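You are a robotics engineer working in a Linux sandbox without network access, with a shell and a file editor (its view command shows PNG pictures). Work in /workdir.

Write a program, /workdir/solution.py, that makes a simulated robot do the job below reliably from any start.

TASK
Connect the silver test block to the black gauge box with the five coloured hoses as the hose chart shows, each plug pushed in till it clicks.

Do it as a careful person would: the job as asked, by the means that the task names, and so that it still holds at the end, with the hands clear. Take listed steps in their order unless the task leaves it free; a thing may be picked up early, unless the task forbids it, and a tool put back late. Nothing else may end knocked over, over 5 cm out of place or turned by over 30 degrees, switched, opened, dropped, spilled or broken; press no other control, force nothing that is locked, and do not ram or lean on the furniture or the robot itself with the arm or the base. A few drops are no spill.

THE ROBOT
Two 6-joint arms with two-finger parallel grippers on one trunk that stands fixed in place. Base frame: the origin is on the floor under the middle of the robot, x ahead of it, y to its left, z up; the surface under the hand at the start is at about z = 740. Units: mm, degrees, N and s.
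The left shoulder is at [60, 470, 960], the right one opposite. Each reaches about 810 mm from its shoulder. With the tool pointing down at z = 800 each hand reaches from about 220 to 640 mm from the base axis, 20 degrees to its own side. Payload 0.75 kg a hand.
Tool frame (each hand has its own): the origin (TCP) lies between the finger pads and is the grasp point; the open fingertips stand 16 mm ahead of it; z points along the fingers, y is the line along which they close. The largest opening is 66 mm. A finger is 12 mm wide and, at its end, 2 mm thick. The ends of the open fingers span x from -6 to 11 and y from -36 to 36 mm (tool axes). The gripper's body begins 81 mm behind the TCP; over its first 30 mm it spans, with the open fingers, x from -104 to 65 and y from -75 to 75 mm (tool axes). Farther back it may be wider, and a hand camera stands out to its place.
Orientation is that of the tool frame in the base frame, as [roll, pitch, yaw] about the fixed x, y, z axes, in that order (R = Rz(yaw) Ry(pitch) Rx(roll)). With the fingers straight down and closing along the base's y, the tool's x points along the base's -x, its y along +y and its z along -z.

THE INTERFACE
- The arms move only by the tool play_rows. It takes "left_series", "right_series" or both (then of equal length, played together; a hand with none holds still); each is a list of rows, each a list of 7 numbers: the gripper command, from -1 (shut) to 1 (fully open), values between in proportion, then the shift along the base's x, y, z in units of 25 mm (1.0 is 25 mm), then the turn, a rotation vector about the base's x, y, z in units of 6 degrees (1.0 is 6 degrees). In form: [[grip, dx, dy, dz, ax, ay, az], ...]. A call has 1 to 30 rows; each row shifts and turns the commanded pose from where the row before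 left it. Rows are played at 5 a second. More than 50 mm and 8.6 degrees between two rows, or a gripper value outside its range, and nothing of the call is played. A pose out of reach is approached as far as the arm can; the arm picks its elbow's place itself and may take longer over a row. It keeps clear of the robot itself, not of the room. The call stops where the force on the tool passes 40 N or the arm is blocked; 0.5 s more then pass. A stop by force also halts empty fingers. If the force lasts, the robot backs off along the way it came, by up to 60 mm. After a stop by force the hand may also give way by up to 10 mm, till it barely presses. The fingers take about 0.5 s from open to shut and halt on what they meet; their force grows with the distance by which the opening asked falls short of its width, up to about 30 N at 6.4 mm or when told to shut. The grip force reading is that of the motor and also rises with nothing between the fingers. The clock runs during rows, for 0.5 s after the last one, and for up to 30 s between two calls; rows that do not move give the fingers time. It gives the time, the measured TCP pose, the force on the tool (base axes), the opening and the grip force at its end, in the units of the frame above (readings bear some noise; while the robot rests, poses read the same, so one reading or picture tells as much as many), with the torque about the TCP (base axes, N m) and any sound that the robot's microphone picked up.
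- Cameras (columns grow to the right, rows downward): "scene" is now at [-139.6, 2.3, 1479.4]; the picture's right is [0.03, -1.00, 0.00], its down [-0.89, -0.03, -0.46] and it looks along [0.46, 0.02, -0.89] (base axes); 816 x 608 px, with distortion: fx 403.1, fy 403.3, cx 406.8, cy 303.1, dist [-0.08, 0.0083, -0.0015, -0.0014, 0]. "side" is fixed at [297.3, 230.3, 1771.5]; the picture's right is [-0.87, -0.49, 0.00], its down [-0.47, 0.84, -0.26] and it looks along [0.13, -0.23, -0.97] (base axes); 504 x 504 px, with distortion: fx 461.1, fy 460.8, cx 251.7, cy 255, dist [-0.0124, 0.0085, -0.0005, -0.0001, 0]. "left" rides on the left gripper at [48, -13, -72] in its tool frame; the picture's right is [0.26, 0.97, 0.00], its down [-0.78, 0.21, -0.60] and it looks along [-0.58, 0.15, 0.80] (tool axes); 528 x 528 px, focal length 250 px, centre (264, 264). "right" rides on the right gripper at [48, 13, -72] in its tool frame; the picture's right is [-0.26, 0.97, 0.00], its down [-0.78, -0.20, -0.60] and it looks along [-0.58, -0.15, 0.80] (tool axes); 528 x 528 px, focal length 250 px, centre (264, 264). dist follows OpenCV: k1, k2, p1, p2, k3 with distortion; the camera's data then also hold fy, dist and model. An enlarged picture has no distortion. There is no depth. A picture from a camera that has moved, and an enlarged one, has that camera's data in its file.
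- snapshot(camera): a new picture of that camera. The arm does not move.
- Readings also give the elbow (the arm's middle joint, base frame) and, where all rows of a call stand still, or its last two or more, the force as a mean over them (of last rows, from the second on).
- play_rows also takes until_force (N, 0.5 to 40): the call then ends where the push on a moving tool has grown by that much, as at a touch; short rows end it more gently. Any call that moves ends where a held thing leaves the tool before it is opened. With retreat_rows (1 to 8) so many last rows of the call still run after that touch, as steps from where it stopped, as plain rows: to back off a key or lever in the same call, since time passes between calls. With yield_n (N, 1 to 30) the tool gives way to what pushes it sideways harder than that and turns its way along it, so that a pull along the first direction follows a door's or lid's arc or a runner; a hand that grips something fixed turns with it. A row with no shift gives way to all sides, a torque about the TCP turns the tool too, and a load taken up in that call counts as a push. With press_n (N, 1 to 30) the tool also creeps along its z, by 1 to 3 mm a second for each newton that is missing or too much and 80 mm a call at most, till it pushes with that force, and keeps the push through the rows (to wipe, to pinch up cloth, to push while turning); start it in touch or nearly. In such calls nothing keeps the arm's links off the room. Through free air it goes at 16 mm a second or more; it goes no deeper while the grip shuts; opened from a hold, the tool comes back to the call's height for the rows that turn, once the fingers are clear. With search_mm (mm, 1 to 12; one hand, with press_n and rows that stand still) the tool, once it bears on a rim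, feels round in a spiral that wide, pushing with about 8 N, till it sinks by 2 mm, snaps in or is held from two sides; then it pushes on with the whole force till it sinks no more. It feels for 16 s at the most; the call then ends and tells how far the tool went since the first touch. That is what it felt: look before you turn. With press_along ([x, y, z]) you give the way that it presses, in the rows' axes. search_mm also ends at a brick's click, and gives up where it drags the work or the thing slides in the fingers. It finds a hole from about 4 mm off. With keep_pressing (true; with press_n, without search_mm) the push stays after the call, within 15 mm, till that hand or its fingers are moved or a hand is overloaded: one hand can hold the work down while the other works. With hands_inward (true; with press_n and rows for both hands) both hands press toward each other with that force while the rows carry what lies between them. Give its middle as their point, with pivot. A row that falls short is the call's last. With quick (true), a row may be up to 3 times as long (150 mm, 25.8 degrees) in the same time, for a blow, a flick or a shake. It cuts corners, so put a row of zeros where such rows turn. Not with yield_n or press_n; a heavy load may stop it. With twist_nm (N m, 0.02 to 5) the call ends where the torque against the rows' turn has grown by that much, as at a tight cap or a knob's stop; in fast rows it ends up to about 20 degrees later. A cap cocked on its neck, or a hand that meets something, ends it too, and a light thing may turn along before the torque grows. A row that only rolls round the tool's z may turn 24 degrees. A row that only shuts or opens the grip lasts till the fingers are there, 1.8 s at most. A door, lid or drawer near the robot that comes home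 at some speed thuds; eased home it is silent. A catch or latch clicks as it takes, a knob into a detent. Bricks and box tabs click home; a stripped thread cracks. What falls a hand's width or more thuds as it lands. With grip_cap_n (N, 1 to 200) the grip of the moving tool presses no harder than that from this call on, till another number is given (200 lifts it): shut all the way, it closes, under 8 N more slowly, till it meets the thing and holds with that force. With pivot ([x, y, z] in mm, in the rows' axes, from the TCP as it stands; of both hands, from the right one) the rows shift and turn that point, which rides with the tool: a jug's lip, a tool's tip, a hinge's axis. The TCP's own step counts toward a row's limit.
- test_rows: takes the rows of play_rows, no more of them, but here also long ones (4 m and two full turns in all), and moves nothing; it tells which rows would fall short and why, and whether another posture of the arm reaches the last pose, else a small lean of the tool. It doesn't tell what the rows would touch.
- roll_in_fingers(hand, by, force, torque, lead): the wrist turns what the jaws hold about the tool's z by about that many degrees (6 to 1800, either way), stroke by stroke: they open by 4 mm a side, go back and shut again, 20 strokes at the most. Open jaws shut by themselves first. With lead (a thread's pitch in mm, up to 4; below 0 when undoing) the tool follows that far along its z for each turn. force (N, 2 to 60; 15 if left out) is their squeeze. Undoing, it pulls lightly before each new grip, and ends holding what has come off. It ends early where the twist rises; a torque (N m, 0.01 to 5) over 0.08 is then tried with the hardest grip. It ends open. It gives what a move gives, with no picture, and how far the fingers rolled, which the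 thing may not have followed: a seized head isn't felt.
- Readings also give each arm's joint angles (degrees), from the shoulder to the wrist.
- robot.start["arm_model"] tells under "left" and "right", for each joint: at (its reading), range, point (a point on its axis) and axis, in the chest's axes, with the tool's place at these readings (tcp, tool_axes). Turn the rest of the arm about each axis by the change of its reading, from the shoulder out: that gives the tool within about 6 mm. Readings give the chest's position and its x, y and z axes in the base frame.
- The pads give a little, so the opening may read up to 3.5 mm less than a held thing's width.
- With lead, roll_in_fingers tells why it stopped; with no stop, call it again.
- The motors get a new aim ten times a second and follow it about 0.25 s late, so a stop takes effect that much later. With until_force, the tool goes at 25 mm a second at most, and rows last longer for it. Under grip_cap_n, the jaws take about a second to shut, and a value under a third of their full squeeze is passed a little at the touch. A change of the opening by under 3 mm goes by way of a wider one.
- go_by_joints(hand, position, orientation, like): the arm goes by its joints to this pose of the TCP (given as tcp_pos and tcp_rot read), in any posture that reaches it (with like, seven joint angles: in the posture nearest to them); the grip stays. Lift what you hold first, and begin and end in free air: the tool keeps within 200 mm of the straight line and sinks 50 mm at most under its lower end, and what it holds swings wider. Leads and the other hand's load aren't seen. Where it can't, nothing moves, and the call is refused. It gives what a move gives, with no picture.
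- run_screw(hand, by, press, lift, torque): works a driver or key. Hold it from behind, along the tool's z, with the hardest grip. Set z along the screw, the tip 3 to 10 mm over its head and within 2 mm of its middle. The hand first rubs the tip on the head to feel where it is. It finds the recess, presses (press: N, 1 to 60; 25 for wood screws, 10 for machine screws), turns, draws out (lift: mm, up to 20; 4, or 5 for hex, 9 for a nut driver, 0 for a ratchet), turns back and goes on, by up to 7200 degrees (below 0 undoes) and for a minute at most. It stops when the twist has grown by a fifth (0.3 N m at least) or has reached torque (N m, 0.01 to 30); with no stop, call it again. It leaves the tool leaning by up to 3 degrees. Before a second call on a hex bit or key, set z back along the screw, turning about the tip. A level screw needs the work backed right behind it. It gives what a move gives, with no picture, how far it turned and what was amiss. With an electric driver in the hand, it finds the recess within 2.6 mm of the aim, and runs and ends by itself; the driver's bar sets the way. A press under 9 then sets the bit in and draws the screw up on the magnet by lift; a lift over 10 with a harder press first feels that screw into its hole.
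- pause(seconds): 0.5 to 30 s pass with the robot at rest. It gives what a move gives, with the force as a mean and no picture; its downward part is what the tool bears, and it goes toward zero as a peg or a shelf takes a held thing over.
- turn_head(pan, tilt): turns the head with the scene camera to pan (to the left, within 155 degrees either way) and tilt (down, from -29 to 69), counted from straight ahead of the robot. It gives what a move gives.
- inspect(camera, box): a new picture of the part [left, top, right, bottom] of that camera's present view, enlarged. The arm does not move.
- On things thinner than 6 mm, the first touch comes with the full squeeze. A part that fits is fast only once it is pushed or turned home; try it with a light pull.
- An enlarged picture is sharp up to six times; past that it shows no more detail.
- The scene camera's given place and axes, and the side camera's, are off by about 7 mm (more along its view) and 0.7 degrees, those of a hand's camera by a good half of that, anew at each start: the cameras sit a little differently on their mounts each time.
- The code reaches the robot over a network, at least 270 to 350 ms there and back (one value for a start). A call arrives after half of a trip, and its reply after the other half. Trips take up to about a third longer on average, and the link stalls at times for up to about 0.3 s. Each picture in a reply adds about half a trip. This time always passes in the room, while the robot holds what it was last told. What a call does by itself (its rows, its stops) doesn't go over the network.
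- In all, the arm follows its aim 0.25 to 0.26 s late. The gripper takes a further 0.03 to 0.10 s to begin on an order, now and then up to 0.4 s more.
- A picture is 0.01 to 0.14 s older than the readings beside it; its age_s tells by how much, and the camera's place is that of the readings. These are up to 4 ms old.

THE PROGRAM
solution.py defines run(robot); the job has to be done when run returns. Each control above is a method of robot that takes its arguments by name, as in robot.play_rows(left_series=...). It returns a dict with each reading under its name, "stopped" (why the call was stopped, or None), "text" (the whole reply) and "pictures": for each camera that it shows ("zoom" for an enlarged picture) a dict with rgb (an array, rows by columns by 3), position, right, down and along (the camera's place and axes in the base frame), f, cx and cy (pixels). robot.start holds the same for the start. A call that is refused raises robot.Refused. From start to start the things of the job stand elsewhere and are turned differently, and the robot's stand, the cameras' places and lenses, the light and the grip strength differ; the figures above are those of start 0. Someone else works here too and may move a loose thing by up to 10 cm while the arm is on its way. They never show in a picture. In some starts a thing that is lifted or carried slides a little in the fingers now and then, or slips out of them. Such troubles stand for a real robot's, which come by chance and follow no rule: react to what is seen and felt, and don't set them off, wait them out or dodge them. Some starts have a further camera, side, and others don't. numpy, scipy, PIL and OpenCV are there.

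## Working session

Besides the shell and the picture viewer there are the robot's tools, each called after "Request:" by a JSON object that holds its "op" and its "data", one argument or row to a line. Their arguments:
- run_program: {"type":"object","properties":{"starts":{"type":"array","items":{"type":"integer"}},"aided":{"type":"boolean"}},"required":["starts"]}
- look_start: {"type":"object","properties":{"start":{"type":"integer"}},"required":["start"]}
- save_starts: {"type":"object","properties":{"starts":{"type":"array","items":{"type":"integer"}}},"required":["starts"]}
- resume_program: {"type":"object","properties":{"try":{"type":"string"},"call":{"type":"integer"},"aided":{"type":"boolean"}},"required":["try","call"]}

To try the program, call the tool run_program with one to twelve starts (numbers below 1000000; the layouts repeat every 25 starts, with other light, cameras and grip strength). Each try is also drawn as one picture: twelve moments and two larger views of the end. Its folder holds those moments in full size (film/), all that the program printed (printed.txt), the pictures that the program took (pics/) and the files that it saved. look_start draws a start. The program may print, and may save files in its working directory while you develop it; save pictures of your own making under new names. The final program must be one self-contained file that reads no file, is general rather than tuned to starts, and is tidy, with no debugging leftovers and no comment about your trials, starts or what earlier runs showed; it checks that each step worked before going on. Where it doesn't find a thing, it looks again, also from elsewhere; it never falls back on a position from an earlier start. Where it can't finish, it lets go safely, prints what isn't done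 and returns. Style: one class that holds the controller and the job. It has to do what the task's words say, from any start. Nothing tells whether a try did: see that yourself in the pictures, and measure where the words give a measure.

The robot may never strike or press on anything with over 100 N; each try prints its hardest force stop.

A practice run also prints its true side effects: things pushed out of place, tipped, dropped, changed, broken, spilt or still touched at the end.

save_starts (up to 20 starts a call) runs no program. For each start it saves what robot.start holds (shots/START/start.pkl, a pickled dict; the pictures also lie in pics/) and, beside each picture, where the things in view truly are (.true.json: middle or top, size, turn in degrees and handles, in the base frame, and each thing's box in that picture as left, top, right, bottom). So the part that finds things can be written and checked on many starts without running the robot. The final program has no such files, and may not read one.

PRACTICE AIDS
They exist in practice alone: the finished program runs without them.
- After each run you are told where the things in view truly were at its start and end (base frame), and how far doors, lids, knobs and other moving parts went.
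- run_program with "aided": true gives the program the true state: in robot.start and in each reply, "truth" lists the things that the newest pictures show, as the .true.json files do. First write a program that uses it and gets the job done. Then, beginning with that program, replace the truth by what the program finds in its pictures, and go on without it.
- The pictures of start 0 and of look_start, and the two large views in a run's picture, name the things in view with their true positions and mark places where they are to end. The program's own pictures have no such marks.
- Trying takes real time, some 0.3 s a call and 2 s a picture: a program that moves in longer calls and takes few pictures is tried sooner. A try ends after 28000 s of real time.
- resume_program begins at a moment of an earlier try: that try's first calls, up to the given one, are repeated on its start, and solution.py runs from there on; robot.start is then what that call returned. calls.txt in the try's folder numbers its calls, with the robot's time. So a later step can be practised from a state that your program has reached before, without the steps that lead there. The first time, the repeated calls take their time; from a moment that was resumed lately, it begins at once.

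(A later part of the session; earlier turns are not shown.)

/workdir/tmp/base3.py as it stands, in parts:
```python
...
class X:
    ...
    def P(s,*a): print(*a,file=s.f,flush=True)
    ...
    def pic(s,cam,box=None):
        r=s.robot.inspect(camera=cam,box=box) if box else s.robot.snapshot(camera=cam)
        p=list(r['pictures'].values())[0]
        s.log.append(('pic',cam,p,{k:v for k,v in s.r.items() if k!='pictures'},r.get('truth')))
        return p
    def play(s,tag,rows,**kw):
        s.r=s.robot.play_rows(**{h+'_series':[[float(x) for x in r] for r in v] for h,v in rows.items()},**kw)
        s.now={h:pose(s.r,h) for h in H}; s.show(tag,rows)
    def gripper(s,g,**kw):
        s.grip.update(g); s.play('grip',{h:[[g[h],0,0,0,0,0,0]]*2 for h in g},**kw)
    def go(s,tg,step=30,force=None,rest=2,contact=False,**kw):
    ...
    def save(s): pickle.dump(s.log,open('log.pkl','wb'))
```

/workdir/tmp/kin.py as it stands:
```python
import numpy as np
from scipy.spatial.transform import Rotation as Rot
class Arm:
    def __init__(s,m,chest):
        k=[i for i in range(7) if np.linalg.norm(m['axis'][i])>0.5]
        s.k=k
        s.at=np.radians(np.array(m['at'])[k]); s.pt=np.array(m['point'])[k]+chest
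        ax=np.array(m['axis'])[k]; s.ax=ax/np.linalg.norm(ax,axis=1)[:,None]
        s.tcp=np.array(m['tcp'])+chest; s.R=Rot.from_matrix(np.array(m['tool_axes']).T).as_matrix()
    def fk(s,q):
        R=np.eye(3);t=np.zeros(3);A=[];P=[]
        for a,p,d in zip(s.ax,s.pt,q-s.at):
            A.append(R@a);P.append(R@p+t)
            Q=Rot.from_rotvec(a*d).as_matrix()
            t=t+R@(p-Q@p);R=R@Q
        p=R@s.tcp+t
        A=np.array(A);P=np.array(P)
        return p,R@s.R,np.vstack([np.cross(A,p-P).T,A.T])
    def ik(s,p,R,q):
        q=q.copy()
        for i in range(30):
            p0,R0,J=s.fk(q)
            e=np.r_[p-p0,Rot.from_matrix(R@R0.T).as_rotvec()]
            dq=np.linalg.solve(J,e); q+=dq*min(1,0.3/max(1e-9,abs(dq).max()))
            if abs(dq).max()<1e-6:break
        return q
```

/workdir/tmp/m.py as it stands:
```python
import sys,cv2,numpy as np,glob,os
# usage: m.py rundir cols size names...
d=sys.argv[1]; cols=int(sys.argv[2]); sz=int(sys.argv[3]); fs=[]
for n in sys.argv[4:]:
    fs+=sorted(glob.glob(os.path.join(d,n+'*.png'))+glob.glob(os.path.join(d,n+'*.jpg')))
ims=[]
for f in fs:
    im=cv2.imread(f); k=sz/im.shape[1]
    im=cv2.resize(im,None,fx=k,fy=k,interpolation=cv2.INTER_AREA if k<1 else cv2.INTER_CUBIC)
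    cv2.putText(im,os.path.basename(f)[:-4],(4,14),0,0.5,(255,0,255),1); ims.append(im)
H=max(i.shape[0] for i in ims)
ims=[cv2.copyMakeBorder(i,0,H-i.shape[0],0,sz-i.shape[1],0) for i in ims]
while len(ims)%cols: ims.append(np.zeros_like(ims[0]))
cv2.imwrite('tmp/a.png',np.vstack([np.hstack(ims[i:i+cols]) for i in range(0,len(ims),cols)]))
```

```bash
cd /workdir; cat runs/013_start0/dbg.txt | cut -c1-330; cat runs/006_start0/solution.py | tail -60
```

```text
plug [ 5.13 -1.04 16.56] 0.6126718420353535
  LOOK [50.74 -7.39  1.18] [ 3.93 -1.36 -8.02] 0.53 [0.93 0.11 0.85] world [536.31 119.84 767.31] [([487.0, 123.0, 775.0], 90), ([478.0, -250.0, 770.0], 88), ([569.0, 182.0, 773.0], 0)]
go 57.6 [] ([480.7, 120.8, 780.3], [179.7, 1.3, 178.7], 'F', [13.6, -10.9, -4.3], 13.9)
      err left [2.3  0.36 1.79] dq [ 1.06 -1.77  3.95 -0.93 -2.79 -6.84] slack [-0.12 -0.13 -0.11 -0.19 -0.15  0.25]
go 59.9 [] ([497.1, 120.2, 785.8], [179.7, 1.9, 178.7], 'F', [-12.7, 9.5, 1.1], 13.9)
      err left [-2.11  0.84 -3.31] dq [-0.91  2.07 -5.24 -0.36  2.68 -0.82] slack [ 0.03 -0.08  0.83  0.12 -0.6   0.29]
  LOOK [43.09  1.21 -1.37] [ 4.28 -0.87  0.42] 0.65 [0.25 0.04 0.26] world [535.03 120.34 769.13] [([494.0, 122.0, 778.0], 92), ([478.0, -250.0, 771.0], 88), ([569.0, 182.0, 773.0], 0)]
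go 62.4 [] ([498.6, 122.9, 780.7], [179.6, 2.5, 179.1], 'F', [-0.2, -0.8, 2.4], 13.9)
      err left [ 1.59 -1.52  3.11] dq [-0.15  0.03  1.01 -0.51 -1.44  0.48] slack [ 0.05 -0.   -0.62 -0.09  0.35  0.09]
go 64.5 [] ([505.1, 121.1, 785.1], [179.7, 2.8, 179.2], 'F', [-10.7, 7.7, 2.0], 13.9)
      err left [-1.1   0.27 -1.03] dq [-0.24  0.83 -2.55 -0.09  1.41 -0.16] slack [ 0.04 -0.15  0.5   0.02 -0.34 -0.03]
  LOOK [34.84  0.94 -1.36] [ 3.99  0.12 -0.17] 0.58 [0.24 0.04 0.28] world [535.15 121.07 768.86] [([502.0, 123.0, 777.0], 93), ([479.0, -250.0, 771.0], 88), ([569.0, 182.0, 773.0], 0)]
go 67.1 [] ([506.9, 121.1, 785.5], [179.8, 2.9, 179.2], 'F', [-9.5, 6.1, 3.2], 13.9)
      err left [ 1.12  1.01 -1.47] dq [-0.12  0.19 -0.46  0.03  0.12 -0.14] slack [-0.16  0.33 -0.36  0.02  0.18 -0.24]
go 69.1 [] ([511.0, 122.5, 785.4], [179.9, 3.1, 179.2], 'F', [-10.8, 8.1, 1.5], 13.9)
      err left [ 0.99 -0.38 -1.16] dq [-0.36  0.41 -0.78 -0.03  0.14 -0.36] slack [-0.05  0.69 -1.16  0.07  0.83 -0.17]
  LOOK [28.68  0.16 -2.05] [4.46 0.45 0.07] 0.51 [0.22 0.05 0.28] world [535.22 121.99 768.33] [([508.0, 124.0, 778.0], 94), ([479.0, -250.0, 772.0], 88), ([569.0, 182.0, 773.0], 0)]
go 72.0 [] ([515.6, 120.4, 782.1], [179.5, 2.0, 179.2], 'F', [-19.3, 12.8, 4.1], 13.9)
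      err left [1.33 1.72 2.42] dq [-0.24  2.63 -4.6   0.42  3.08 -0.46] slack [-0.11 -0.93  1.39 -0.33 -1.2  -0.06]
  LOOK [24.37  2.55  2.02] [ 4.29 -0.2   0.58] 0.56 [0.17 0.04 0.22] world [535.04 122.07 768.54] [([512.0, 122.0, 775.0], 92), ([479.0, -250.0, 772.0], 88), ([569.0, 182.0, 773.0], 0)]
go 74.8 [] ([515.8, 117.5, 778.6], [179.5, 1.5, 178.6], 'F', [-26.6, 14.2, 3.2], 13.9)
      err left [6.44 4.48 6.1 ] dq [ 0.11  1.25 -1.81  0.34  0.94 -0.62] slack [-0.54 -1.    0.8  -0.63 -0.95  0.19]
  LOOK [23.81  5.42  6.68] [ 4.55 -1.44  2.02] 0.48 [0.29 0.06 0.36] world [534.42 121.72 769.29] [([512.0, 119.0, 771.0], 92), ([479.0, -250.0, 773.0], 88), ([569.0, 182.0, 773.0], 0)]
go 78.1 ['stopped in row 8 (left hand): the force on the tool passed its limit at 40 N (the readings are from after the stop); the commanded pose is now the measured one'] ([516.0, 116.2, 778.4], [179.0, 0.3, 180.0], 'F', [2.7, -2.8, 0.1], 13.9)
      err left [11.39  5.7   6.52] dq [-0.02  1.68 -3.32  0.36  2.93  1.23] slack [-0.82 -1.47  1.68 -0.97 -2.64 -1.39]
  LOOK [23.98  6.37  7.23] [ 3.41 -2.57  0.79] 0.45 [0.33 0.08 0.39] world [534.23 122.35 769.58] [([512.0, 118.0, 771.0], 91), ([479.0, -250.0, 773.0], 88), ([569.0, 182.0, 773.0], 0)]
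go 81.0 [] ([516.2, 116.0, 778.1], [179.3, 1.0, 179.5], 'F', [4.3, -12.6, -1.2], 13.9)
      err left [11.51  5.87  6.72] dq [ 0.07 -0.7   1.46 -0.21 -1.51 -0.35] slack [-1.21 -0.97 -0.17 -0.96 -1.29 -1.06]
  LOOK [24.85  6.78  5.82] [ 3.69 -0.99  0.8 ] 0.46 [0.39 0.09 0.48] world [535.71 122.36 768.16] [([512.0, 117.0, 771.0], 91), ([479.0, -250.0, 773.0], 88), ([569.0, 182.0, 773.0], 0)]
go 84.4 [] ([516.9, 115.5, 778.8], [179.4, 1.2, 179.0], 'F', [-4.4, -7.5, -3.3], 13.9)
      err left [10.62  6.42  6.08] dq [ 0.01 -0.04 -0.05 -0.04 -0.14 -0.48] slack [-1.5  -1.27 -0.23 -1.12 -1.43 -0.57]
  LOOK [24.45  7.27  5.29] [ 4.17 -0.87  1.6 ] 0.45 [0.43 0.1  0.53] world [536.22 122.12 768.21] [([513.0, 117.0, 772.0], 92), ([479.0, -250.0, 773.0], 88), ([570.0, 181.0, 773.0], 0)]
go 87.8 [] ([518.2, 115.2, 780.1], [179.6, 1.6, 178.3], 'F', [-6.8, -5.7, -1.5], 13.9)
      err left [9.27 6.7  4.79] dq [-0.03 -0.23  0.21 -0.08 -0.43 -0.71] slack [-1.76 -1.35 -0.63 -1.24 -1.23  0.14]
  LOOK [24.43  7.53  3.93] [ 4.51 -0.56  2.5 ] 0.42 [0.48 0.11 0.59] world [537.69 121.79 768.15] [([515.0, 117.0, 773.0], 92), ([479.0, -250.0, 774.0], 88), ([571.0, 181.0, 773.0], 0)]
go 91.3 [] ([519.4, 115.0, 781.3], [179.9, 2.0, 178.4], 'F', [-10.5, -5.7, -8.2], 13.9)
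      err left [7.96 6.91 3.62] dq [-0.06 -0.31  0.38 -0.   -0.57  0.05] slack [-2.   -1.36 -1.18 -1.44 -0.91  0.1 ]
  LOOK [24.63  7.47  2.08] [ 4.92 -0.03  2.55] 0.38 [0.54 0.13 0.69] world [539.34 121.46 767.95] [([516.0, 117.0, 774.0], 93), ([479.0, -250.0, 774.0], 88), ([572.0, 181.0, 773.0], 0)]
go 94.0 [] ([520.2, 114.6, 783.0], [180.0, 2.2, 178.4], 'F', [-2.0, 0.3, -3.1], 13.9)
      err left [-0.8  0.4 -1.7] dq [-0.   -0.11 -0.1  -0.04 -0.    0.  ] slack [ 0.    0.11  0.1   0.04  0.   -0.  ]
grip 95.5 [] ([523.1, 112.8, 787.5], [-179.7, 2.7, 178.4], 'F', [-6.1, 4.8, -3.0], 32.9)
go 97.1 [] ([522.5, 115.2, 801.4], [179.8, 2.0, 178.5], 'F', [-1.8, 0.4, -5.4], 32.9)
      err left [ 0.6 -2.4 11.1] dq [-0.15 -0.79 -1.19  0.04  2.84 -0.11] slack [ 0.15 -1.15  0.11 -0.02  0.18  0.03]
[([506.0, 138.0, 747.0], 90), ([479.0, -250.0, 773.0], 88), ([572.0, 181.0, 773.0], 0)]
plug [ 1.9  -3.24  9.62] 0.5656874356900281
  LOOK [41.52 -5.32  5.93] [ 5.44 -1.51 -2.4 ] 0.72 [0.32 0.07 0.26] world [ 518.74 -253.05  780.29] [([506.0, 138.0, 747.0], 90), ([479.0, -250.0, 773.0], 88), ([572.0, 181.0, 773.0], 0)]
go 102.4 [] ([461.8, -256.0, 788.1], [-179.9, 1.7, -174.3], 'F', [11.0, 5.5, -4.9], 13.9)
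      err right [0.5  0.77 1.98] dq [ 0.61 -4.02  6.91 -0.98 -4.41  3.64] slack [ 0.02 -0.09 -0.32  0.11  0.46 -0.14]
go 104.7 [] ([473.8, -254.9, 787.0], [-179.9, 1.4, -174.3], 'F', [-8.1, -4.2, 1.8], 13.9)
      err right [0.45 0.83 3.05] dq [-0.64  1.92 -3.45  0.19  1.8  -0.78] slack [ 0.1  -0.34 -0.07 -0.1   0.21  0.08]
  LOOK [48.22  0.86  1.76] [5.73 0.43 0.08] 0.57 [0.52 0.09 0.42] world [ 519.34 -253.24  779.72] [([506.0, 138.0, 747.0], 90), ([474.0, -255.0, 776.0], 90), ([572.0, 181.0, 773.0], 0)]
go 107.5 [] ([480.0, -252.7, 790.9], [-180.0, 1.0, -174.3], 'F', [-10.2, -4.5, 2.0], 13.9)
      err right [ 1.35 -0.91 -0.98] dq [-0.22  0.73 -2.35  0.33  1.95 -0.43] slack [-0.14  0.27 -0.29 -0.09  0.09 -0.15]
go 109.4 [] ([486.2, -254.4, 789.7], [-179.5, 0.8, -174.1], 'F', [-7.2, -3.8, 1.2], 13.9)
      err right [-0.8   1.16  0.16] dq [-0.36  1.07 -1.8  -0.47  1.09 -0.3 ] slack [ 0.04 -0.21  0.37  0.38 -0.46 -0.05]
  LOOK [35.7   2.68 -0.16] [ 5.91 -0.54 -0.16] 0.54 [0.49 0.09 0.46] world [ 518.93 -252.33  780.23] [([506.0, 138.0, 747.0], 90), ([486.0, -254.0, 779.0], 89), ([572.0, 181.0, 773.0], 0)]
go 111.9 [] ([488.9, -251.4, 790.5], [179.9, 1.0, -174.3], 'F', [-9.1, -5.0, 1.9], 13.9)
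      err right [ 0.09 -0.46 -0.23] dq [-0.03  0.29 -0.74  0.6   0.05 -0.18] slack [ 0.02  0.06 -0.07 -0.21  0.12  0.08]
go 113.8 [] ([491.8, -253.4, 789.4], [-179.8, 0.7, -174.2], 'F', [-10.2, -5.2, 1.3], 13.9)
      err right [1.16 1.82 0.86] dq [-0.3   0.6  -0.92 -0.2   0.7  -0.29] slack [ 0.13  0.05 -0.29 -0.   -0.04  0.17]
  LOOK [29.02  2.76  1.2 ] [ 5.49 -1.52 -0.04] 0.45 [0.38 0.07 0.39] world [ 518.16 -252.    781.16] [([506.0, 138.0, 747.0], 90), ([492.0, -254.0, 779.0], 89), ([572.0, 181.0, 773.0], 0)]
go 116.7 [] ([498.5, -251.2, 790.5], [-179.9, 0.9, -174.2], 'F', [-10.8, -4.1, 1.6], 13.9)
      err right [-0.53  0.15 -0.33] dq [-0.13  0.89 -1.97  0.03  0.86 -0.16] slack [ 0.05 -0.06  0.2  -0.03 -0.19  0.11]
  LOOK [22.29  1.43 -0.08] [ 5.25 -2.38 -0.27] 0.39 [0.33 0.07 0.38] world [ 517.94 -251.52  781.11] [([505.0, 138.0, 747.0], 90), ([499.0, -251.0, 780.0], 89), ([572.0, 181.0, 773.0], 0)]
go 119.3 [] ([500.7, -250.5, 788.5], [-179.7, 0.3, -174.1], 'F', [-11.3, -3.7, 0.0], 13.9)
      err right [ 2.22 -0.09  1.61] dq [-0.05  0.95 -1.4   0.04  1.08 -0.18] slack [-0.11 -0.25  0.12 -0.06 -0.56  0.07]
  LOOK [19.75  1.2   2.4 ] [ 5.57 -2.39  0.22] 0.43 [0.3  0.07 0.35] world [ 517.95 -251.45  781.53] [([505.0, 138.0, 747.0], 90), ([501.0, -251.0, 778.0], 86), ([572.0, 181.0, 773.0], 0)]
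go 122.1 [] ([504.7, -249.7, 788.2], [-179.5, -0.2, -174.2], 'F', [-8.6, -4.9, 4.2], 13.9)
      err right [ 3.28 -0.36  1.81] dq [-0.12  1.01 -1.9  -0.01  1.43 -0.03] slack [-0.19 -0.44  0.46 -0.04 -1.25 -0.12]
  LOOK [19.89  0.09 -1.8 ] [ 4.89 -0.97 -1.76] 0.4 [0.33 0.09 0.4 ] world [ 521.88 -252.14  777.08] [([505.0, 138.0, 748.0], 90), ([505.0, -250.0, 778.0], 86), ([572.0, 181.0, 773.0], 0)]
go 124.5 [] ([505.5, -249.7, 788.4], [-179.6, 0.0, -174.3], 'F', [-0.2, 1.8, -5.2], 13.9)
      err right [ 2.57 -0.32  1.58] dq [-0.05 -0.03  0.02  0.03 -0.21  0.04] slack [-0.29 -0.66  0.12 -0.17 -1.3  -0.16]
  LOOK [19.3  -0.02 -2.16] [ 4.44 -0.84 -1.91] 0.36 [0.32 0.08 0.38] world [ 521.91 -252.24  776.77] [([505.0, 138.0, 747.0], 90), ([505.0, -250.0, 778.0], 86), ([572.0, 181.0, 773.0], 0)]
go 127.4 [] ([505.8, -249.7, 788.5], [-179.7, 0.2, -174.3], 'F', [-6.5, -0.4, -8.4], 13.9)
      err right [ 2.25 -0.35  1.5 ] dq [-0.02 -0.1   0.17  0.03 -0.29 -0.04] slack [-0.42 -0.83 -0.34 -0.3  -1.28 -0.13]
  LOOK [19.07 -0.05 -2.23] [ 4.15 -1.05 -1.97] 0.36 [0.32 0.09 0.39] world [ 522.17 -252.13  776.95] [([505.0, 138.0, 747.0], 90), ([506.0, -250.0, 778.0], 86), ([572.0, 181.0, 773.0], 0)]
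go 130.1 [] ([506.9, -249.7, 788.6], [-179.9, 0.4, -174.3], 'F', [-13.8, -3.5, -6.9], 13.9)
      err right [ 1.11 -0.37  1.41] dq [-0.1   0.   -0.03  0.14 -0.23 -0.18] slack [-0.47 -1.1  -0.59 -0.54 -1.32  0.05]
  LOOK [18.84 -0.14 -3.12] [ 3.82 -0.79 -2.01] 0.32 [0.32 0.09 0.39] world [ 523.28 -252.57  776.59] [([505.0, 138.0, 747.0], 90), ([507.0, -250.0, 778.0], 85), ([572.0, 181.0, 773.0], 0)]
go 132.8 [] ([509.3, -250.1, 789.7], [180.0, 0.9, -174.4], 'F', [-15.1, -5.3, -8.7], 13.9)
      err right [-1.32 -0.    0.33] dq [-0.13 -0.08 -0.09 -0.1  -0.33  0.02] slack [-0.49 -1.29 -0.78 -0.55 -1.26  0.03]
  LOOK [19.64 -0.47 -5.88] [ 2.47  0.39 -2.61] 0.28 [0.35 0.09 0.41] world [ 527.23 -253.2   774.8 ] [([505.0, 138.0, 747.0], 90), ([510.0, -250.0, 779.0], 83), ([572.0, 181.0, 773.0], 0)]
go 135.5 [] ([511.5, -250.3, 790.9], [180.0, 1.2, -174.5], 'F', [-12.3, -7.0, -10.9], 13.8)
      err right [-2.2  0.2 -1.2] dq [-0.09  0.03 -0.33 -0.13  0.01  0.08] slack [ 0.09 -0.03  0.33  0.13 -0.01 -0.08]
grip 137.4 [] ([513.3, -248.9, 793.2], [179.9, 1.5, -174.3], 'F', [-8.1, -4.7, -3.5], 32.8)
go 139.2 [] ([515.1, -248.5, 814.6], [179.9, 1.5, -174.3], 'F', [-0.5, -0.2, -4.5], 32.8)
      err right [-1.8 -0.4  3.6] dq [-0.05 -1.81 -1.23  0.02  3.04 -0.08] slack [ 0.05 -0.66  0.47 -0.    0.19  0.05]
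[([505.0, 138.0, 747.0], 90), ([511.0, -251.0, 776.0], 91), ([572.0, 181.0, 773.0], 0)]
        for h,(p,R) in tg.items():
            p0,R0=pose(s.r,h)
            n=max(n,int(np.ceil(np.linalg.norm(np.array(p)-p0)/step)),int(np.ceil(np.degrees(Rot.from_matrix(R@R0.T).magnitude())/6)))
        for h,(p,R) in tg.items():
            A=s.arm[h];p0,R0=pose(s.r,h); q=q0[h]=s.q(h); p=np.array(p,float)
            z=np.clip(A.ik(*s.cmd[h],q)-q-s.mid[h],-HALF,HALF)
            rv=Rot.from_matrix(R@R0.T).as_rotvec()
            qs=[q]
            for i in range(1,n+1): qs.append(A.ik(p0+(p-p0)*i/n,Rot.from_rotvec(rv*i/n).as_matrix()@R0,qs[-1]))
            path=[]
            for i in range(n):
                d=qs[i+1]-qs[i]
                z=np.where(abs(d)*n>np.radians(0.05),HALF*np.sign(d),z)
                if i==0: path.append(qs[0]+s.mid[h]+z)
                path.append(qs[i+1]+s.mid[h]+z)
            dirs[h]=np.sign(z)
            rows[h+'_series']=[]
            for qq in path:
                pc,Rc,_=A.fk(qq)
                rows[h+'_series'].append([float(v) for v in (s.grip[h],*((pc-s.cmd[h][0])/25),*(Rot.from_matrix(Rc@s.cmd[h][1].T).as_rotvec(degrees=True)/6))])
                s.cmd[h]=(pc,Rc)
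            rows[h+'_series']+=[[s.grip[h],0,0,0,0,0,0]]
        s.r=s.robot.play_rows(**rows,**kw); s.show('go',tg)
        for h in tg:
            q=s.q(h); e=s.arm[h].ik(*s.cmd[h],q)-q
            moved=(abs(q-q0[h])>np.radians(0.12))
            s.mid[h]=np.where(moved,e-HALF*dirs[h],np.clip(s.mid[h],e-HALF,e+HALF))
            s.P('      err',h,np.array(tg[h][0])-pose(s.r,h)[0],'mid',np.degrees(s.mid[h]))
        return s.r
    def settle(s,tg,tol=1.0,tries=4,step=30):
        for i in range(tries):
            tg={h:t for h,t in tg.items() if i==0 or np.linalg.norm(np.array(t[0])-pose(s.r,h)[0])>tol}
            if not tg: break
            s.go(tg,step)
    def save(s): pickle.dump(s.log,open('log.pkl','wb'))
def run(robot):
    x=X(robot)
    x.go({'left':([330,420,980],down(45)),'right':([330,-420,980],down(-45))})
    robot.turn_head(pan=0,tilt=50)
    x.pic('scene');x.pic('scene',[280,230,416,332]);x.pic('scene',[400,230,536,332])
    x.pic('left');x.pic('right')
    x.grip={'left':0.1,'right':0.1}
    x.settle({'left':([458,235,820],down(90)),'right':([441,-313,820],down(-90))})
    x.pic('left');x.pic('right')
    x.settle({'left':([458,235,780],down(90)),'right':([441,-313,780],down(-90))})
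    x.pic('left');x.pic('right')
    x.pic('left',[164,120,364,320]);x.pic('right',[164,120,364,320])
    x.settle({'left':([458,235,760],down(90)),'right':([441,-313,760],down(-90))},step=10)
    x.pic('left');x.pic('right')
    x.gripper({'left':-1,'right':-1})
    x.pic('left');x.pic('right')
    x.go({'left':([458,235,800],down(90)),'right':([441,-313,800],down(-90))})
    x.pic('left',[164,170,364,370]);x.pic('right',[164,170,364,370])
    x.settle({'left':([450,125,800],down(7)),'right':([455,-254,800],down(8))})
    x.pic('left');x.pic('right');x.pic('scene')
    x.settle({'left':([490,123,782],down(7)),'right':([480,-250,782],down(8))})
    x.pic('left');x.pic('right')
    x.pic('left',[164,170,364,370]);x.pic('right',[164,170,364,370])
    x.pic('scene',[280,230,416,332]);x.pic('scene',[400,230,536,332])
    x.save()
```

View /workdir/runs/013_start0/film.png

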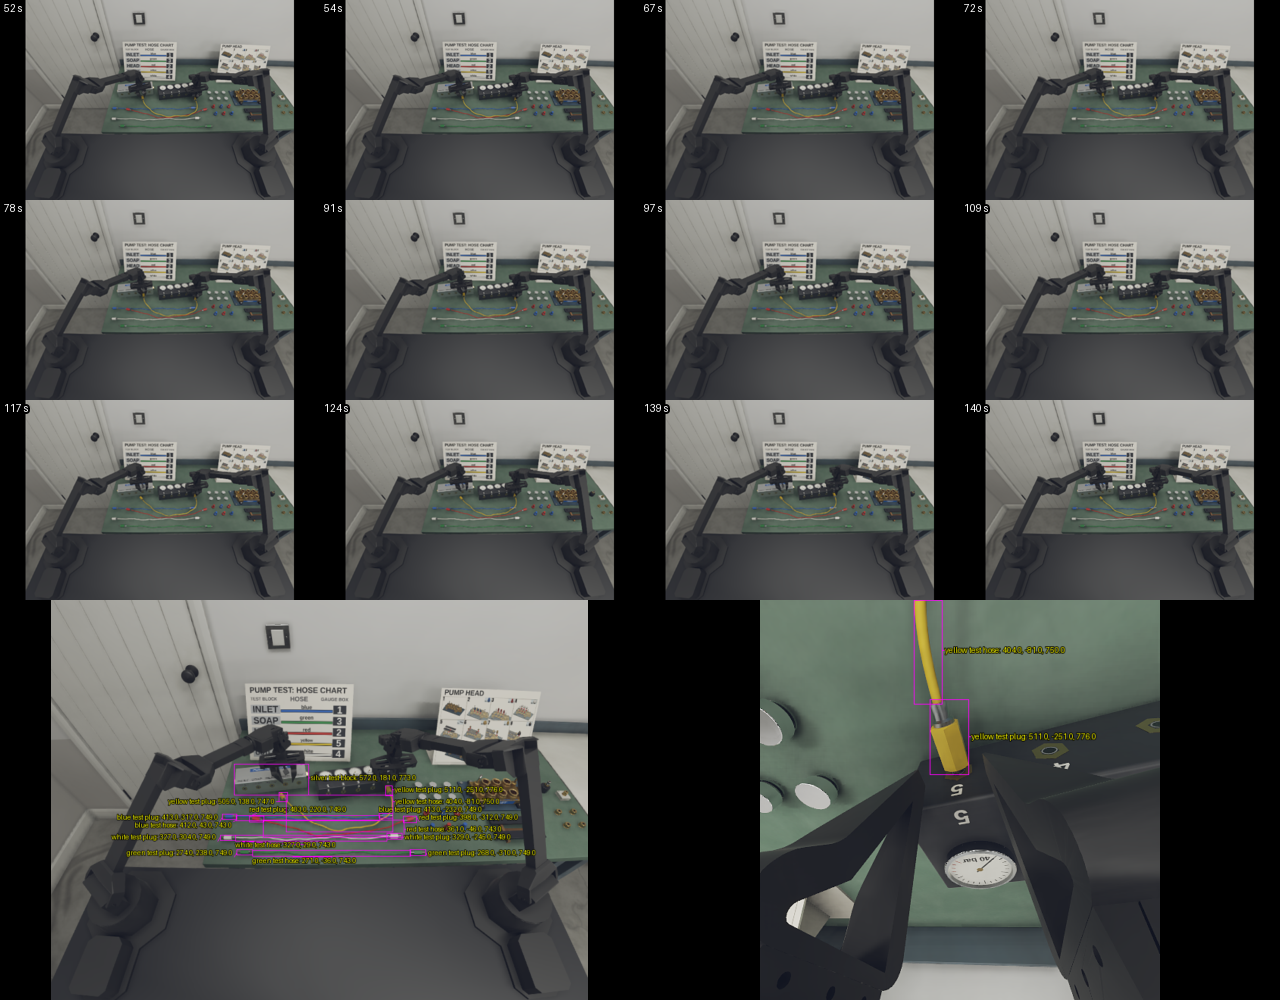

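```bash
cd /workdir; grep -ril -E "click|sound|heard" runs/*/calls.txt runs/*/printed.txt runs/*/dbg.txt; python3 -c "
import pickle,glob
for d in sorted(glob.glob('runs/0*/log.pkl')):
    L=pickle.load(open(d,'rb')); ks=set(); n=0
    for e in L:
        for x in e:
            if isinstance(x,dict) and 'text' in x:
                ks|=set(x.keys())
                if any(w in x['text'].lower() for w in ('click','sound','heard','thud')): print(d,x['text'][-300:])
    if d.startswith('runs/013'): print(ks); print([e for e in L if e[0]=='go'][-3][2]['text'])
"; cat runs/013_start0/printed.txt | head -30; tail -20 runs/013_start0/calls.txt; cat shots/0/pics/000_scene.true.json | head -c 2500
```

```text
{'left_elbow', 'left_grip_force', 'chest axes', 'right_ft_force', 'left_joint angles', 'right_tcp_rot', 'stopped in row 8 (left hand)', 'right_moment', 'arm_model', 't', 'chest position', 'truth', 'left_tcp_rot', "left joints allow a turn about the tool's z of", 'right_finger_gap', 'head pan, tilt', 'right_grip_force', 'left_moment', 'right_joint angles', 'right_tcp_pos', 'left_tcp_pos', 'text', 'right_mean force', 'stops so far', "right joints allow a turn about the tool's z of", 'left_ft_force', 'stopped', 'left_mean force', 'right_elbow', 'left_finger_gap'}
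t: 132.8
left_tcp_pos: [526.7, 113.0, 815.5]
left_tcp_rot: [-179.6, 2.8, 178.3]
left_ft_force: [1.1, -1.3, -0.7]
left_mean force: [1.29, -1.4, -1.09]
left_moment: [-0.04, -0.12, 0.02]
left_finger_gap: 32.9
left_grip_force: 0.0
left_joint angles: [37.8, 57.2, 0.0, 43.9, -1.4, 76.4, 36.3]
left_elbow: [284.9, 295.9, 1073.1]
right_tcp_pos: [509.3, -250.1, 789.7]
right_tcp_rot: [180.0, 0.9, -174.4]
right_ft_force: [-15.1, -5.3, -8.7]
right_mean force: [-15.28, -4.36, -7.13]
right_moment: [-0.1, 0.25, -0.02]
right_finger_gap: 13.9
right_grip_force: 29.7
right_joint angles: [26.2, 41.1, 0.0, 80.6, -0.4, 57.5, 20.7]
right_elbow: [277.0, -362.9, 1147.2]
right joints allow a turn about the tool's z of: [150.0, -190.0]
chest position: [-0.3, -0.2, 960.0]
chest axes: [[1.0, 0.0, 0.0002], [0.0, 1.0, 0.0001], [-0.0002, -0.0001, 1.0]]
head pan, tilt: [-0.1, 50.1]
stops so far: 1, the hardest at 40 N
95 119.7 s inspect
96 122.1 s play_rows
97 122.5 s inspect
98 124.5 s play_rows
99 124.9 s inspect
100 125.5 s inspect
101 127.4 s play_rows
102 127.8 s inspect
103 128.4 s inspect
104 130.1 s play_rows
105 130.5 s inspect
106 131.1 s inspect
107 132.8 s play_rows
108 133.2 s inspect
109 133.9 s inspect
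110 135.5 s play_rows
111 137.4 s play_rows
112 139.2 s play_rows
113 139.5 s inspect
114 140.0 s inspect
{"time_s": 0.0, "things": [{"name": "blue test hose", "centre": [419.0, 43.0, 743.0], "corners": [[413.0, 293.0, 749.0], [414.0, -207.0, 749.0], [414.0, -207.0, 749.0], [413.0, 293.0, 749.0]], "top_z": 749.0, "box": [289, 226, 509, 235]}, {"name": "blue test plug", "centre": [413.0, 317.0, 749.0], "size": [17.0, 15.0, 48.0], "yaw": 9.0, "tilt": 90, "foot_top_z": [740.0, 757.0], "box": [267, 224, 290, 232]}, {"name": "blue test plug", "centre": [413.0, -231.0, 749.0], "size": [17.0, 15.0, 48.0], "yaw": 169.0, "tilt": 90, "foot_top_z": [740.0, 757.0], "box": [509, 229, 531, 238]}, {"name": "green test hose", "centre": [271.0, -36.0, 743.0], "corners": [[274.0, 214.0, 749.0], [268.0, -286.0, 749.0], [268.0, -286.0, 749.0], [274.0, 214.0, 749.0]], "top_z": 749.0, "box": [314, 281, 552, 294]}, {"name": "green test plug", "centre": [274.0, 238.0, 749.0], "size": [17.0, 15.0, 48.0], "yaw": 170.0, "tilt": 90, "foot_top_z": [740.0, 757.0], "box": [292, 278, 315, 286]}, {"name": "green test plug", "centre": [268.0, -310.0, 749.0], "size": [17.0, 15.0, 48.0], "yaw": 0.0, "tilt": 90, "foot_top_z": [740.0, 757.0], "box": [552, 286, 576, 296]}, {"name": "red test hose", "centre": [396.0, -43.0, 743.0], "corners": [[401.0, 208.0, 749.0], [397.0, -293.0, 749.0], [397.0, -293.0, 749.0], [401.0, 208.0, 749.0]], "top_z": 749.0, "box": [325, 232, 548, 244]}, {"name": "red test plug", "centre": [402.0, 232.0, 749.0], "size": [17.0, 15.0, 48.0], "yaw": 162.0, "tilt": 90, "foot_top_z": [740.0, 757.0], "box": [304, 229, 326, 237]}, {"name": "red test plug", "centre": [397.0, -317.0, 749.0], "size": [17.0, 15.0, 48.0], "yaw": 173.0, "tilt": 90, "foot_top_z": [740.0, 757.0], "box": [547, 237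, 570, 244]}, {"name": "yellow test hose", "centre": [449.0, -39.0, 743.0], "corners": [[442.0, -289.0, 749.0], [442.0, -289.0, 749.0], [457.0, 211.0, 749.0], [457.0, 211.0, 749.0]], "top_z": 749.0, "box": [327, 213, 544, 227]}, {"name": "yellow test plug", "centre": [458.0, 235.0, 749.0], "size": [17.0, 15.0, 48.0], "yaw": -1.0, "tilt": 90, "foot_top_z": [740.0, 757.0], "box": [306, 209, 328, 218]}, {"name": "yellow test plug", "centre": [441.0, -313.0, 749.0], "size": [17.0, 15.0, 48.0], "yaw": 1.0, "tilt": 90, "foot_top_z": [740.0, 757.0], "box": [543, 221, 565, 229]}, {"name": "white test hose", "centre": [328.0, 29.0, 743.0], "corners": [[327.0, 280.0, 749.0], [329.0, -220.0, 749.0], [329.0, -220.0, 749.0], [327.0, 280.0, 749.0]], "top_z": 749.0, "box": [288, 259, 519, 268]}, {"name": "whit
```

```bash
cd /workdir; python3 -c "
import pickle,glob
L=pickle.load(open('runs/013_start0/log.pkl','rb'))
for e in L[-28:]:
    if e[0]=='pic': tr=e[4]; tag='pic '+e[1]
    else: tr=e[2].get('truth'); tag=e[0]
    print(tag,[(t['name'][:8],t['centre'],t.get('yaw'),t.get('tilt')) for t in tr or [] if (t['name']=='yellow test plug' and t['centre'][1]<0) or 'box' in t['name']])
print(set(t['name'] for e in L if e[0]=='pic' for t in e[4]))
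print([t for t in L[-1][4] if 'hose' not in t['name'] and 'plug' not in t['name']])
"; python3 tmp/m.py runs/013_start0/pics 4 400 "09*zoom" "1*zoom"; ls runs/013_start0/pics/*.png | tail -20
```

```text
go [('yellow t', [486.0, -254.0, 779.0], 86.0, 89)]
pic right [('yellow t', [486.0, -254.0, 779.0], 86.0, 89)]
go [('yellow t', [489.0, -251.0, 780.0], 88.0, 89)]
go [('yellow t', [492.0, -254.0, 779.0], 82.0, 89)]
pic right [('yellow t', [492.0, -254.0, 779.0], 83.0, 89)]
go [('yellow t', [499.0, -251.0, 780.0], 86.0, 89)]
pic right [('yellow t', [499.0, -251.0, 780.0], 86.0, 89)]
go [('yellow t', [501.0, -251.0, 778.0], 52.0, 86)]
pic right [('yellow t', [501.0, -251.0, 778.0], 52.0, 86)]
go [('yellow t', [505.0, -250.0, 778.0], 50.0, 86)]
pic right [('yellow t', [505.0, -250.0, 778.0], 50.0, 86)]
go [('yellow t', [505.0, -250.0, 778.0], 51.0, 86)]
pic right [('yellow t', [505.0, -250.0, 778.0], 51.0, 86)]
pic scene [('yellow t', [505.0, -250.0, 778.0], 51.0, 86)]
go [('yellow t', [506.0, -250.0, 777.0], 51.0, 86)]
pic right [('yellow t', [506.0, -250.0, 778.0], 51.0, 86)]
pic scene [('yellow t', [506.0, -250.0, 778.0], 50.0, 86)]
go [('yellow t', [507.0, -250.0, 778.0], 44.0, 86)]
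pic right [('yellow t', [507.0, -250.0, 778.0], 43.0, 85)]
pic scene [('yellow t', [507.0, -250.0, 778.0], 43.0, 85)]
go [('yellow t', [509.0, -250.0, 778.0], 39.0, 84)]
pic right [('yellow t', [510.0, -250.0, 779.0], 38.0, 83)]
pic scene [('yellow t', [511.0, -250.0, 779.0], 36.0, 83)]
go [('yellow t', [512.0, -250.0, 779.0], 34.0, 82)]
grip [('yellow t', [511.0, -251.0, 776.0], 119.0, 91)]
go [('yellow t', [511.0, -251.0, 776.0], 119.0, 91)]
pic right [('yellow t', [511.0, -251.0, 776.0], 119.0, 91)]
pic scene [('yellow t', [511.0, -251.0, 776.0], 119.0, 91)]
{'red test plug', 'blue test hose', 'white test plug', 'red test hose', 'green test hose', 'yellow test plug', 'blue test plug', 'yellow test hose', 'silver test block', 'white test hose', 'green test plug'}
[{'name': 'silver test block', 'centre': [572.0, 181.0, 773.0], 'size': [276.0, 80.0, 66.0], 'yaw': -82.0, 'tilt': 0, 'foot_top_z': [740.0, 806.0]}]
runs/013_start0/pics/096_zoom.png
runs/013_start0/pics/097_right.png
runs/013_start0/pics/098_zoom.png
runs/013_start0/pics/099_zoom.png
runs/013_start0/pics/103_zoom.png
runs/013_start0/pics/107_zoom.png
runs/013_start0/pics/110_zoom.png
runs/013_start0/pics/113_zoom.png
runs/013_start0/pics/115_zoom.png
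runs/013_start0/pics/117_zoom.png
runs/013_start0/pics/120_zoom.png
runs/013_start0/pics/121_zoom.png
runs/013_start0/pics/123_zoom.png
runs/013_start0/pics/124_zoom.png
runs/013_start0/pics/126_zoom.png
runs/013_start0/pics/127_zoom.png
runs/013_start0/pics/130_zoom.png
runs/013_start0/pics/131_zoom.png
runs/013_start0/pics/136_zoom.png
runs/013_start0/pics/137_zoom.png
```

View /workdir/tmp/a.png

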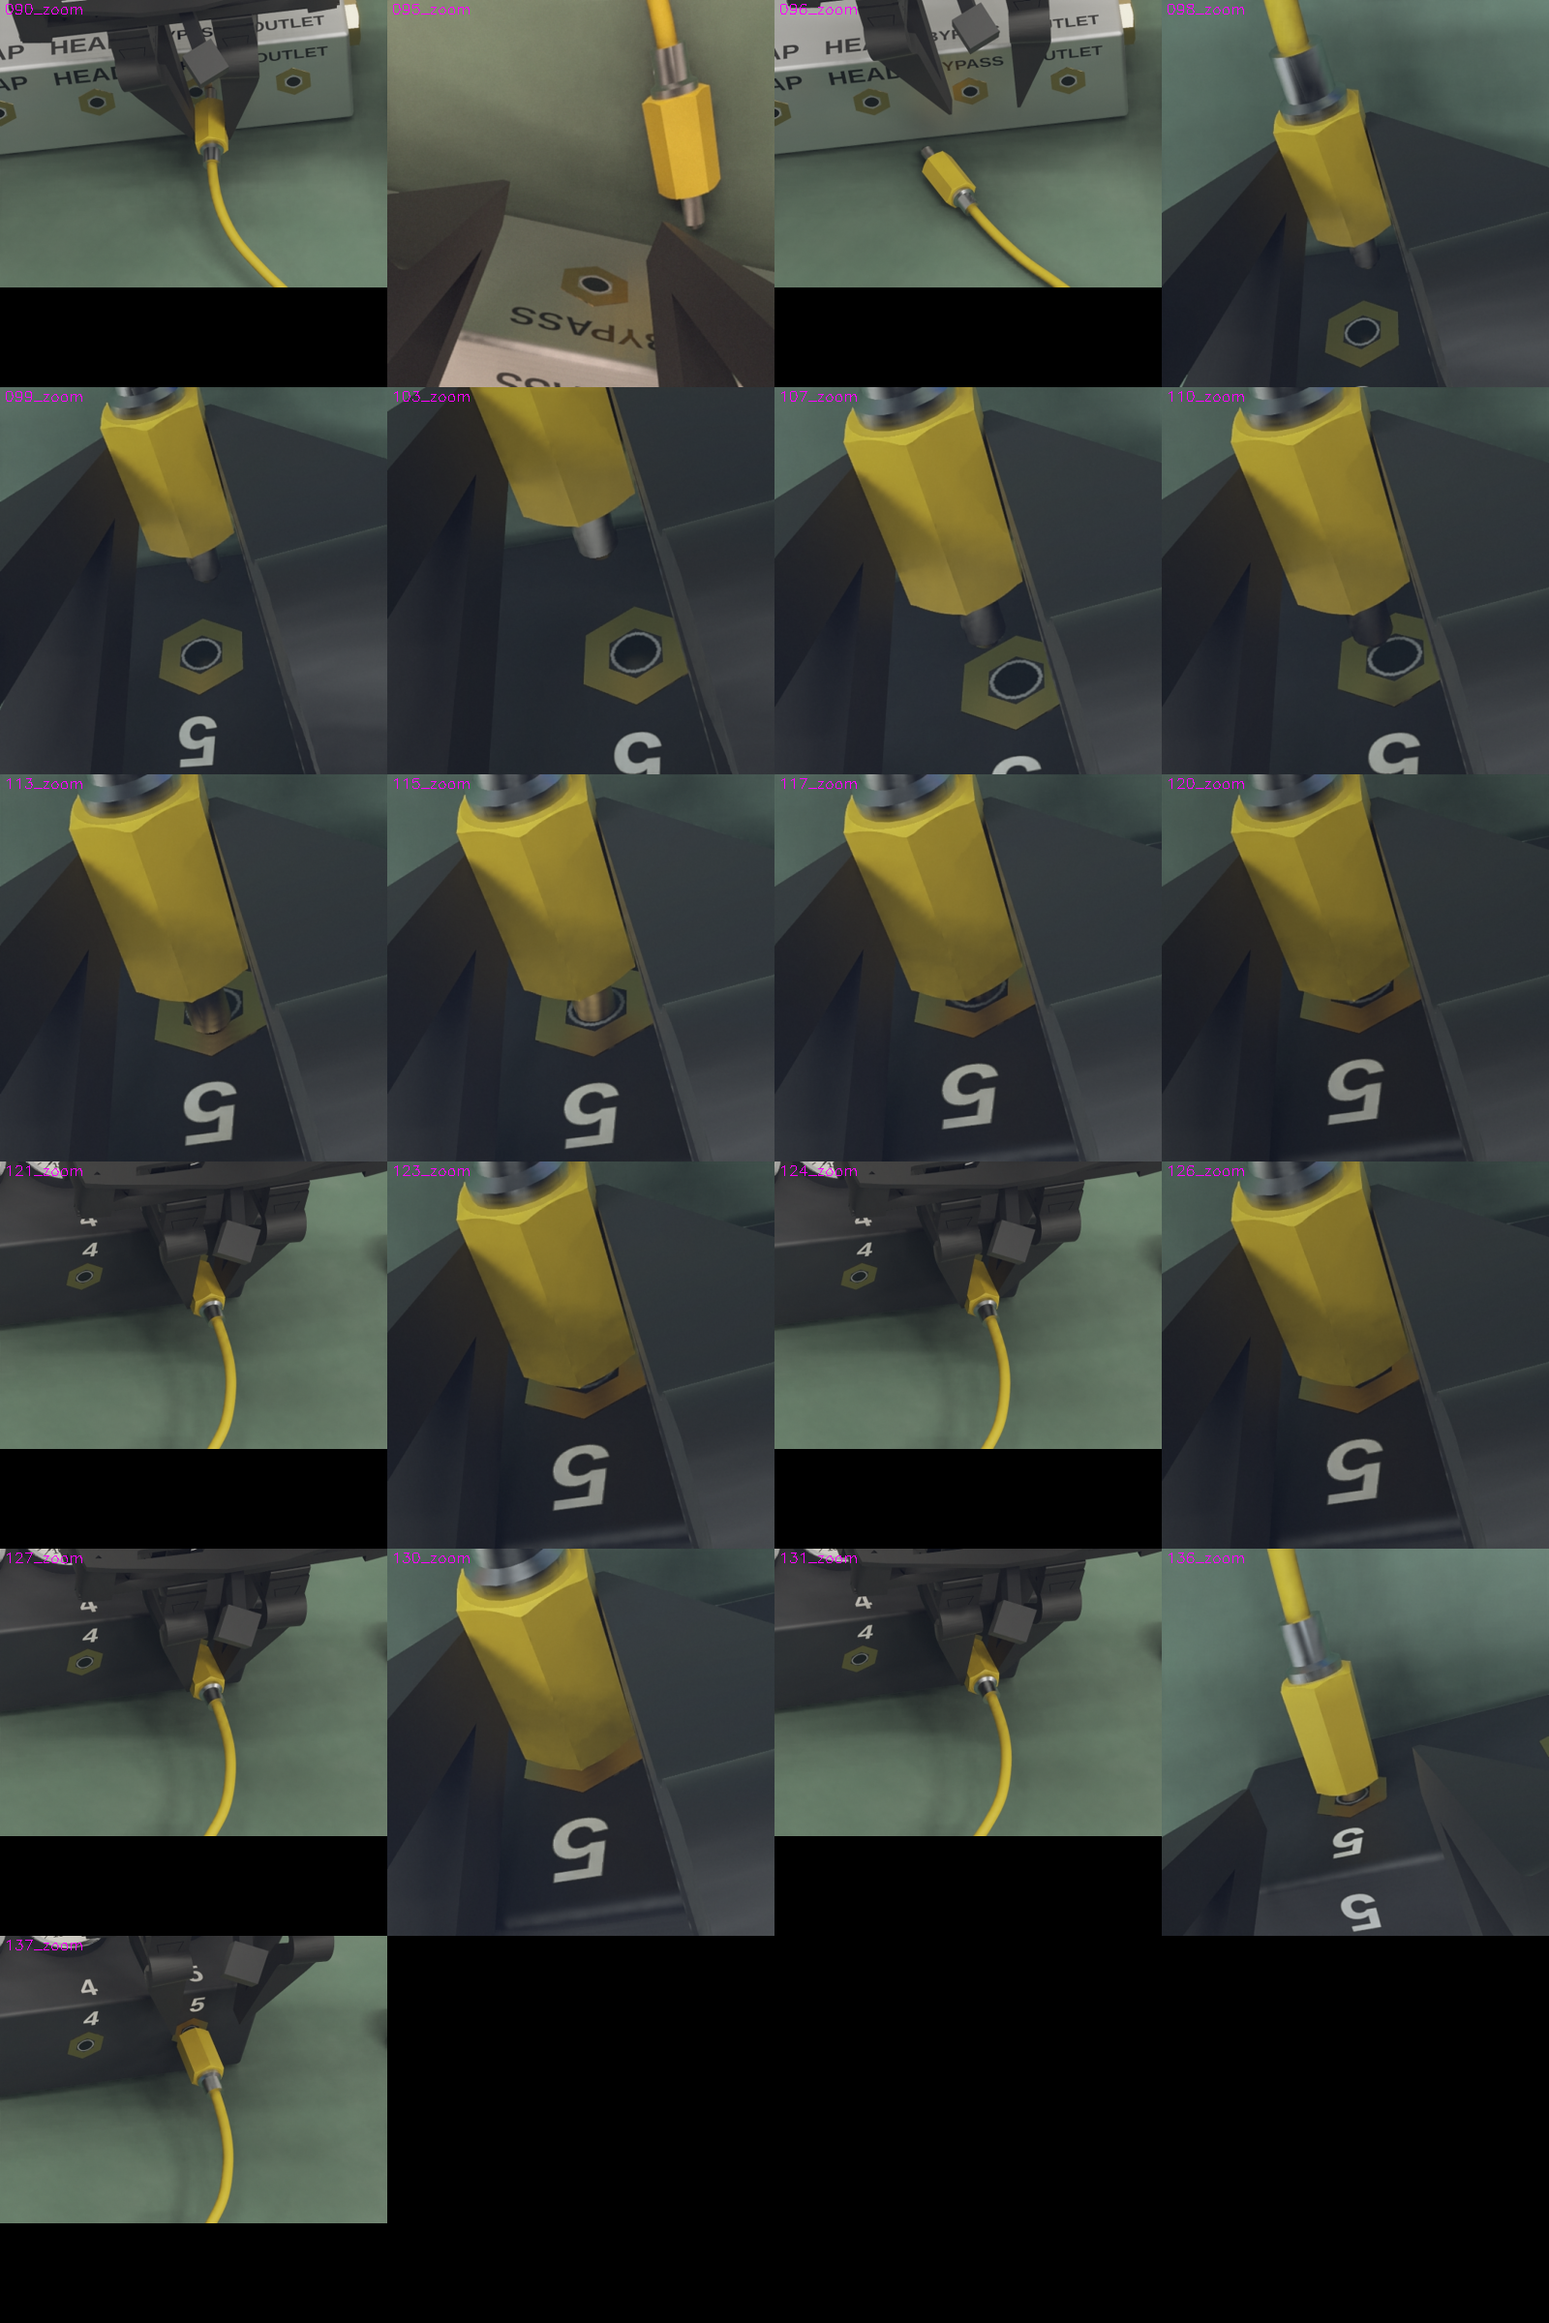

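```bash
cd /workdir; cat > tmp/t4.py <<'E'
def tr(x):
    return [(t['centre'],t['tilt']) for t in x.r.get('truth') or [] if t['name']=='yellow test plug' and t['centre'][1]<0]
def run(robot):
    x=X(robot); h='right'; x.grip[h]=0.0; x.grip['left']=0.0
    x.pic(h,[164,130,364,330])
    p,R=x.now[h]; n=np.array([np.cos(.1),np.sin(.1),0])
    x.go({h:(p+[-8,-1,-3],R)},step=4)
    x.go({h:(p+[-2,-0.3,-3],R)},step=2); x.P(tr(x))
    x.gripper({h:-1}); x.P(tr(x)); x.pic(h,[198,200,330,332])
    for i in range(9):
        x.play('push',{h:[[-1,*(n*1.5/25),0,0,0]]+[[-1,0,0,0,0,0,0]]*2}); x.P('    ',tr(x),x.r['right_mean force'],x.r['right_moment'])
        if i%2==0: x.pic(h,[198,200,330,332])
    for i in range(9):
        x.play('pull',{h:[[-1,*(-n*3/25),0,0,0]]+[[-1,0,0,0,0,0,0]]*2}); x.P('    ',tr(x),x.r['right_mean force'],x.r['right_moment'])
    x.pic(h,[198,200,330,332])
    x.save()
E
cat tmp/kin.py tmp/vis.py tmp/base3.py tmp/t4.py > solution.py
```

```text
(no output)
```

Request:
{"op": "resume_program", "data": {
  "try": "013_start0",
  "call": 111,
  "aided": true
}}

```text
start 0: the program ran to its end; ended at 175 s after 29 calls; force stops 1, the hardest at 40 N; side effects: th yellow hose b is still touched; picture: runs/014_start0/film.png
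truly, at the start (base frame, mm): blue test hose middle [419.0, 43.0, 743.0]; blue test plug middle [413.0, 317.0, 749.0], turned 9.0 degrees; blue test plug middle [413.0, -231.0, 749.0], turned 169.0 degrees; green test hose middle [271.0, -36.0, 743.0]; green test plug middle [274.0, 238.0, 749.0], turned 170.0 degrees; green test plug middle [268.0, -310.0, 749.0], turned 0.0 degrees; red test hose middle [396.0, -43.0, 743.0]; red test plug middle [402.0, 232.0, 749.0], turned 162.0 degrees; red test plug middle [397.0, -317.0, 749.0], turned 173.0 degrees; yellow test hose middle [449.0, -39.0, 743.0]; yellow test plug middle [458.0, 235.0, 749.0], turned -1.0 degrees; yellow test plug middle [441.0, -313.0, 749.0], turned 1.0 degrees; white test hose middle [328.0, 29.0, 743.0]; white test plug middle [327.0, 304.0, 749.0], turned 171.0 degrees; white test plug middle [329.0, -244.0, 749.0], turned 1.0 degrees; black gauge box middle [551.0, -132.0, 776.0], turned -82.0 degrees
truly, at the end (base frame, mm): blue test hose middle [411.0, 43.0, 744.0]; blue test plug middle [409.0, 317.0, 747.0], turned 1.0 degrees; blue test plug middle [409.0, -232.0, 748.0], turned -177.0 degrees; green test hose middle [271.0, -36.0, 743.0]; green test plug middle [274.0, 238.0, 749.0], turned 170.0 degrees; green test plug middle [268.0, -310.0, 749.0], turned 0.0 degrees; red test hose middle [361.0, -46.0, 743.0]; red test plug middle [403.0, 220.0, 749.0], turned 162.0 degrees; red test plug middle [398.0, -312.0, 749.0], turned -164.0 degrees; yellow test hose middle [399.0, -84.0, 747.0]; yellow test plug middle [506.0, 136.0, 748.0], turned -54.0 degrees; yellow test plug middle [496.0, -256.0, 765.0], turned 162.0 degrees; white test hose middle [327.0, 29.0, 743.0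]; white test plug middle [327.0, 304.0, 749.0], turned 1.0 degrees; white test plug middle [329.0, -245.0, 749.0], turned 1.0 degrees; silver test block middle [572.0, 181.0, 773.0], turned -82.0 degrees
```

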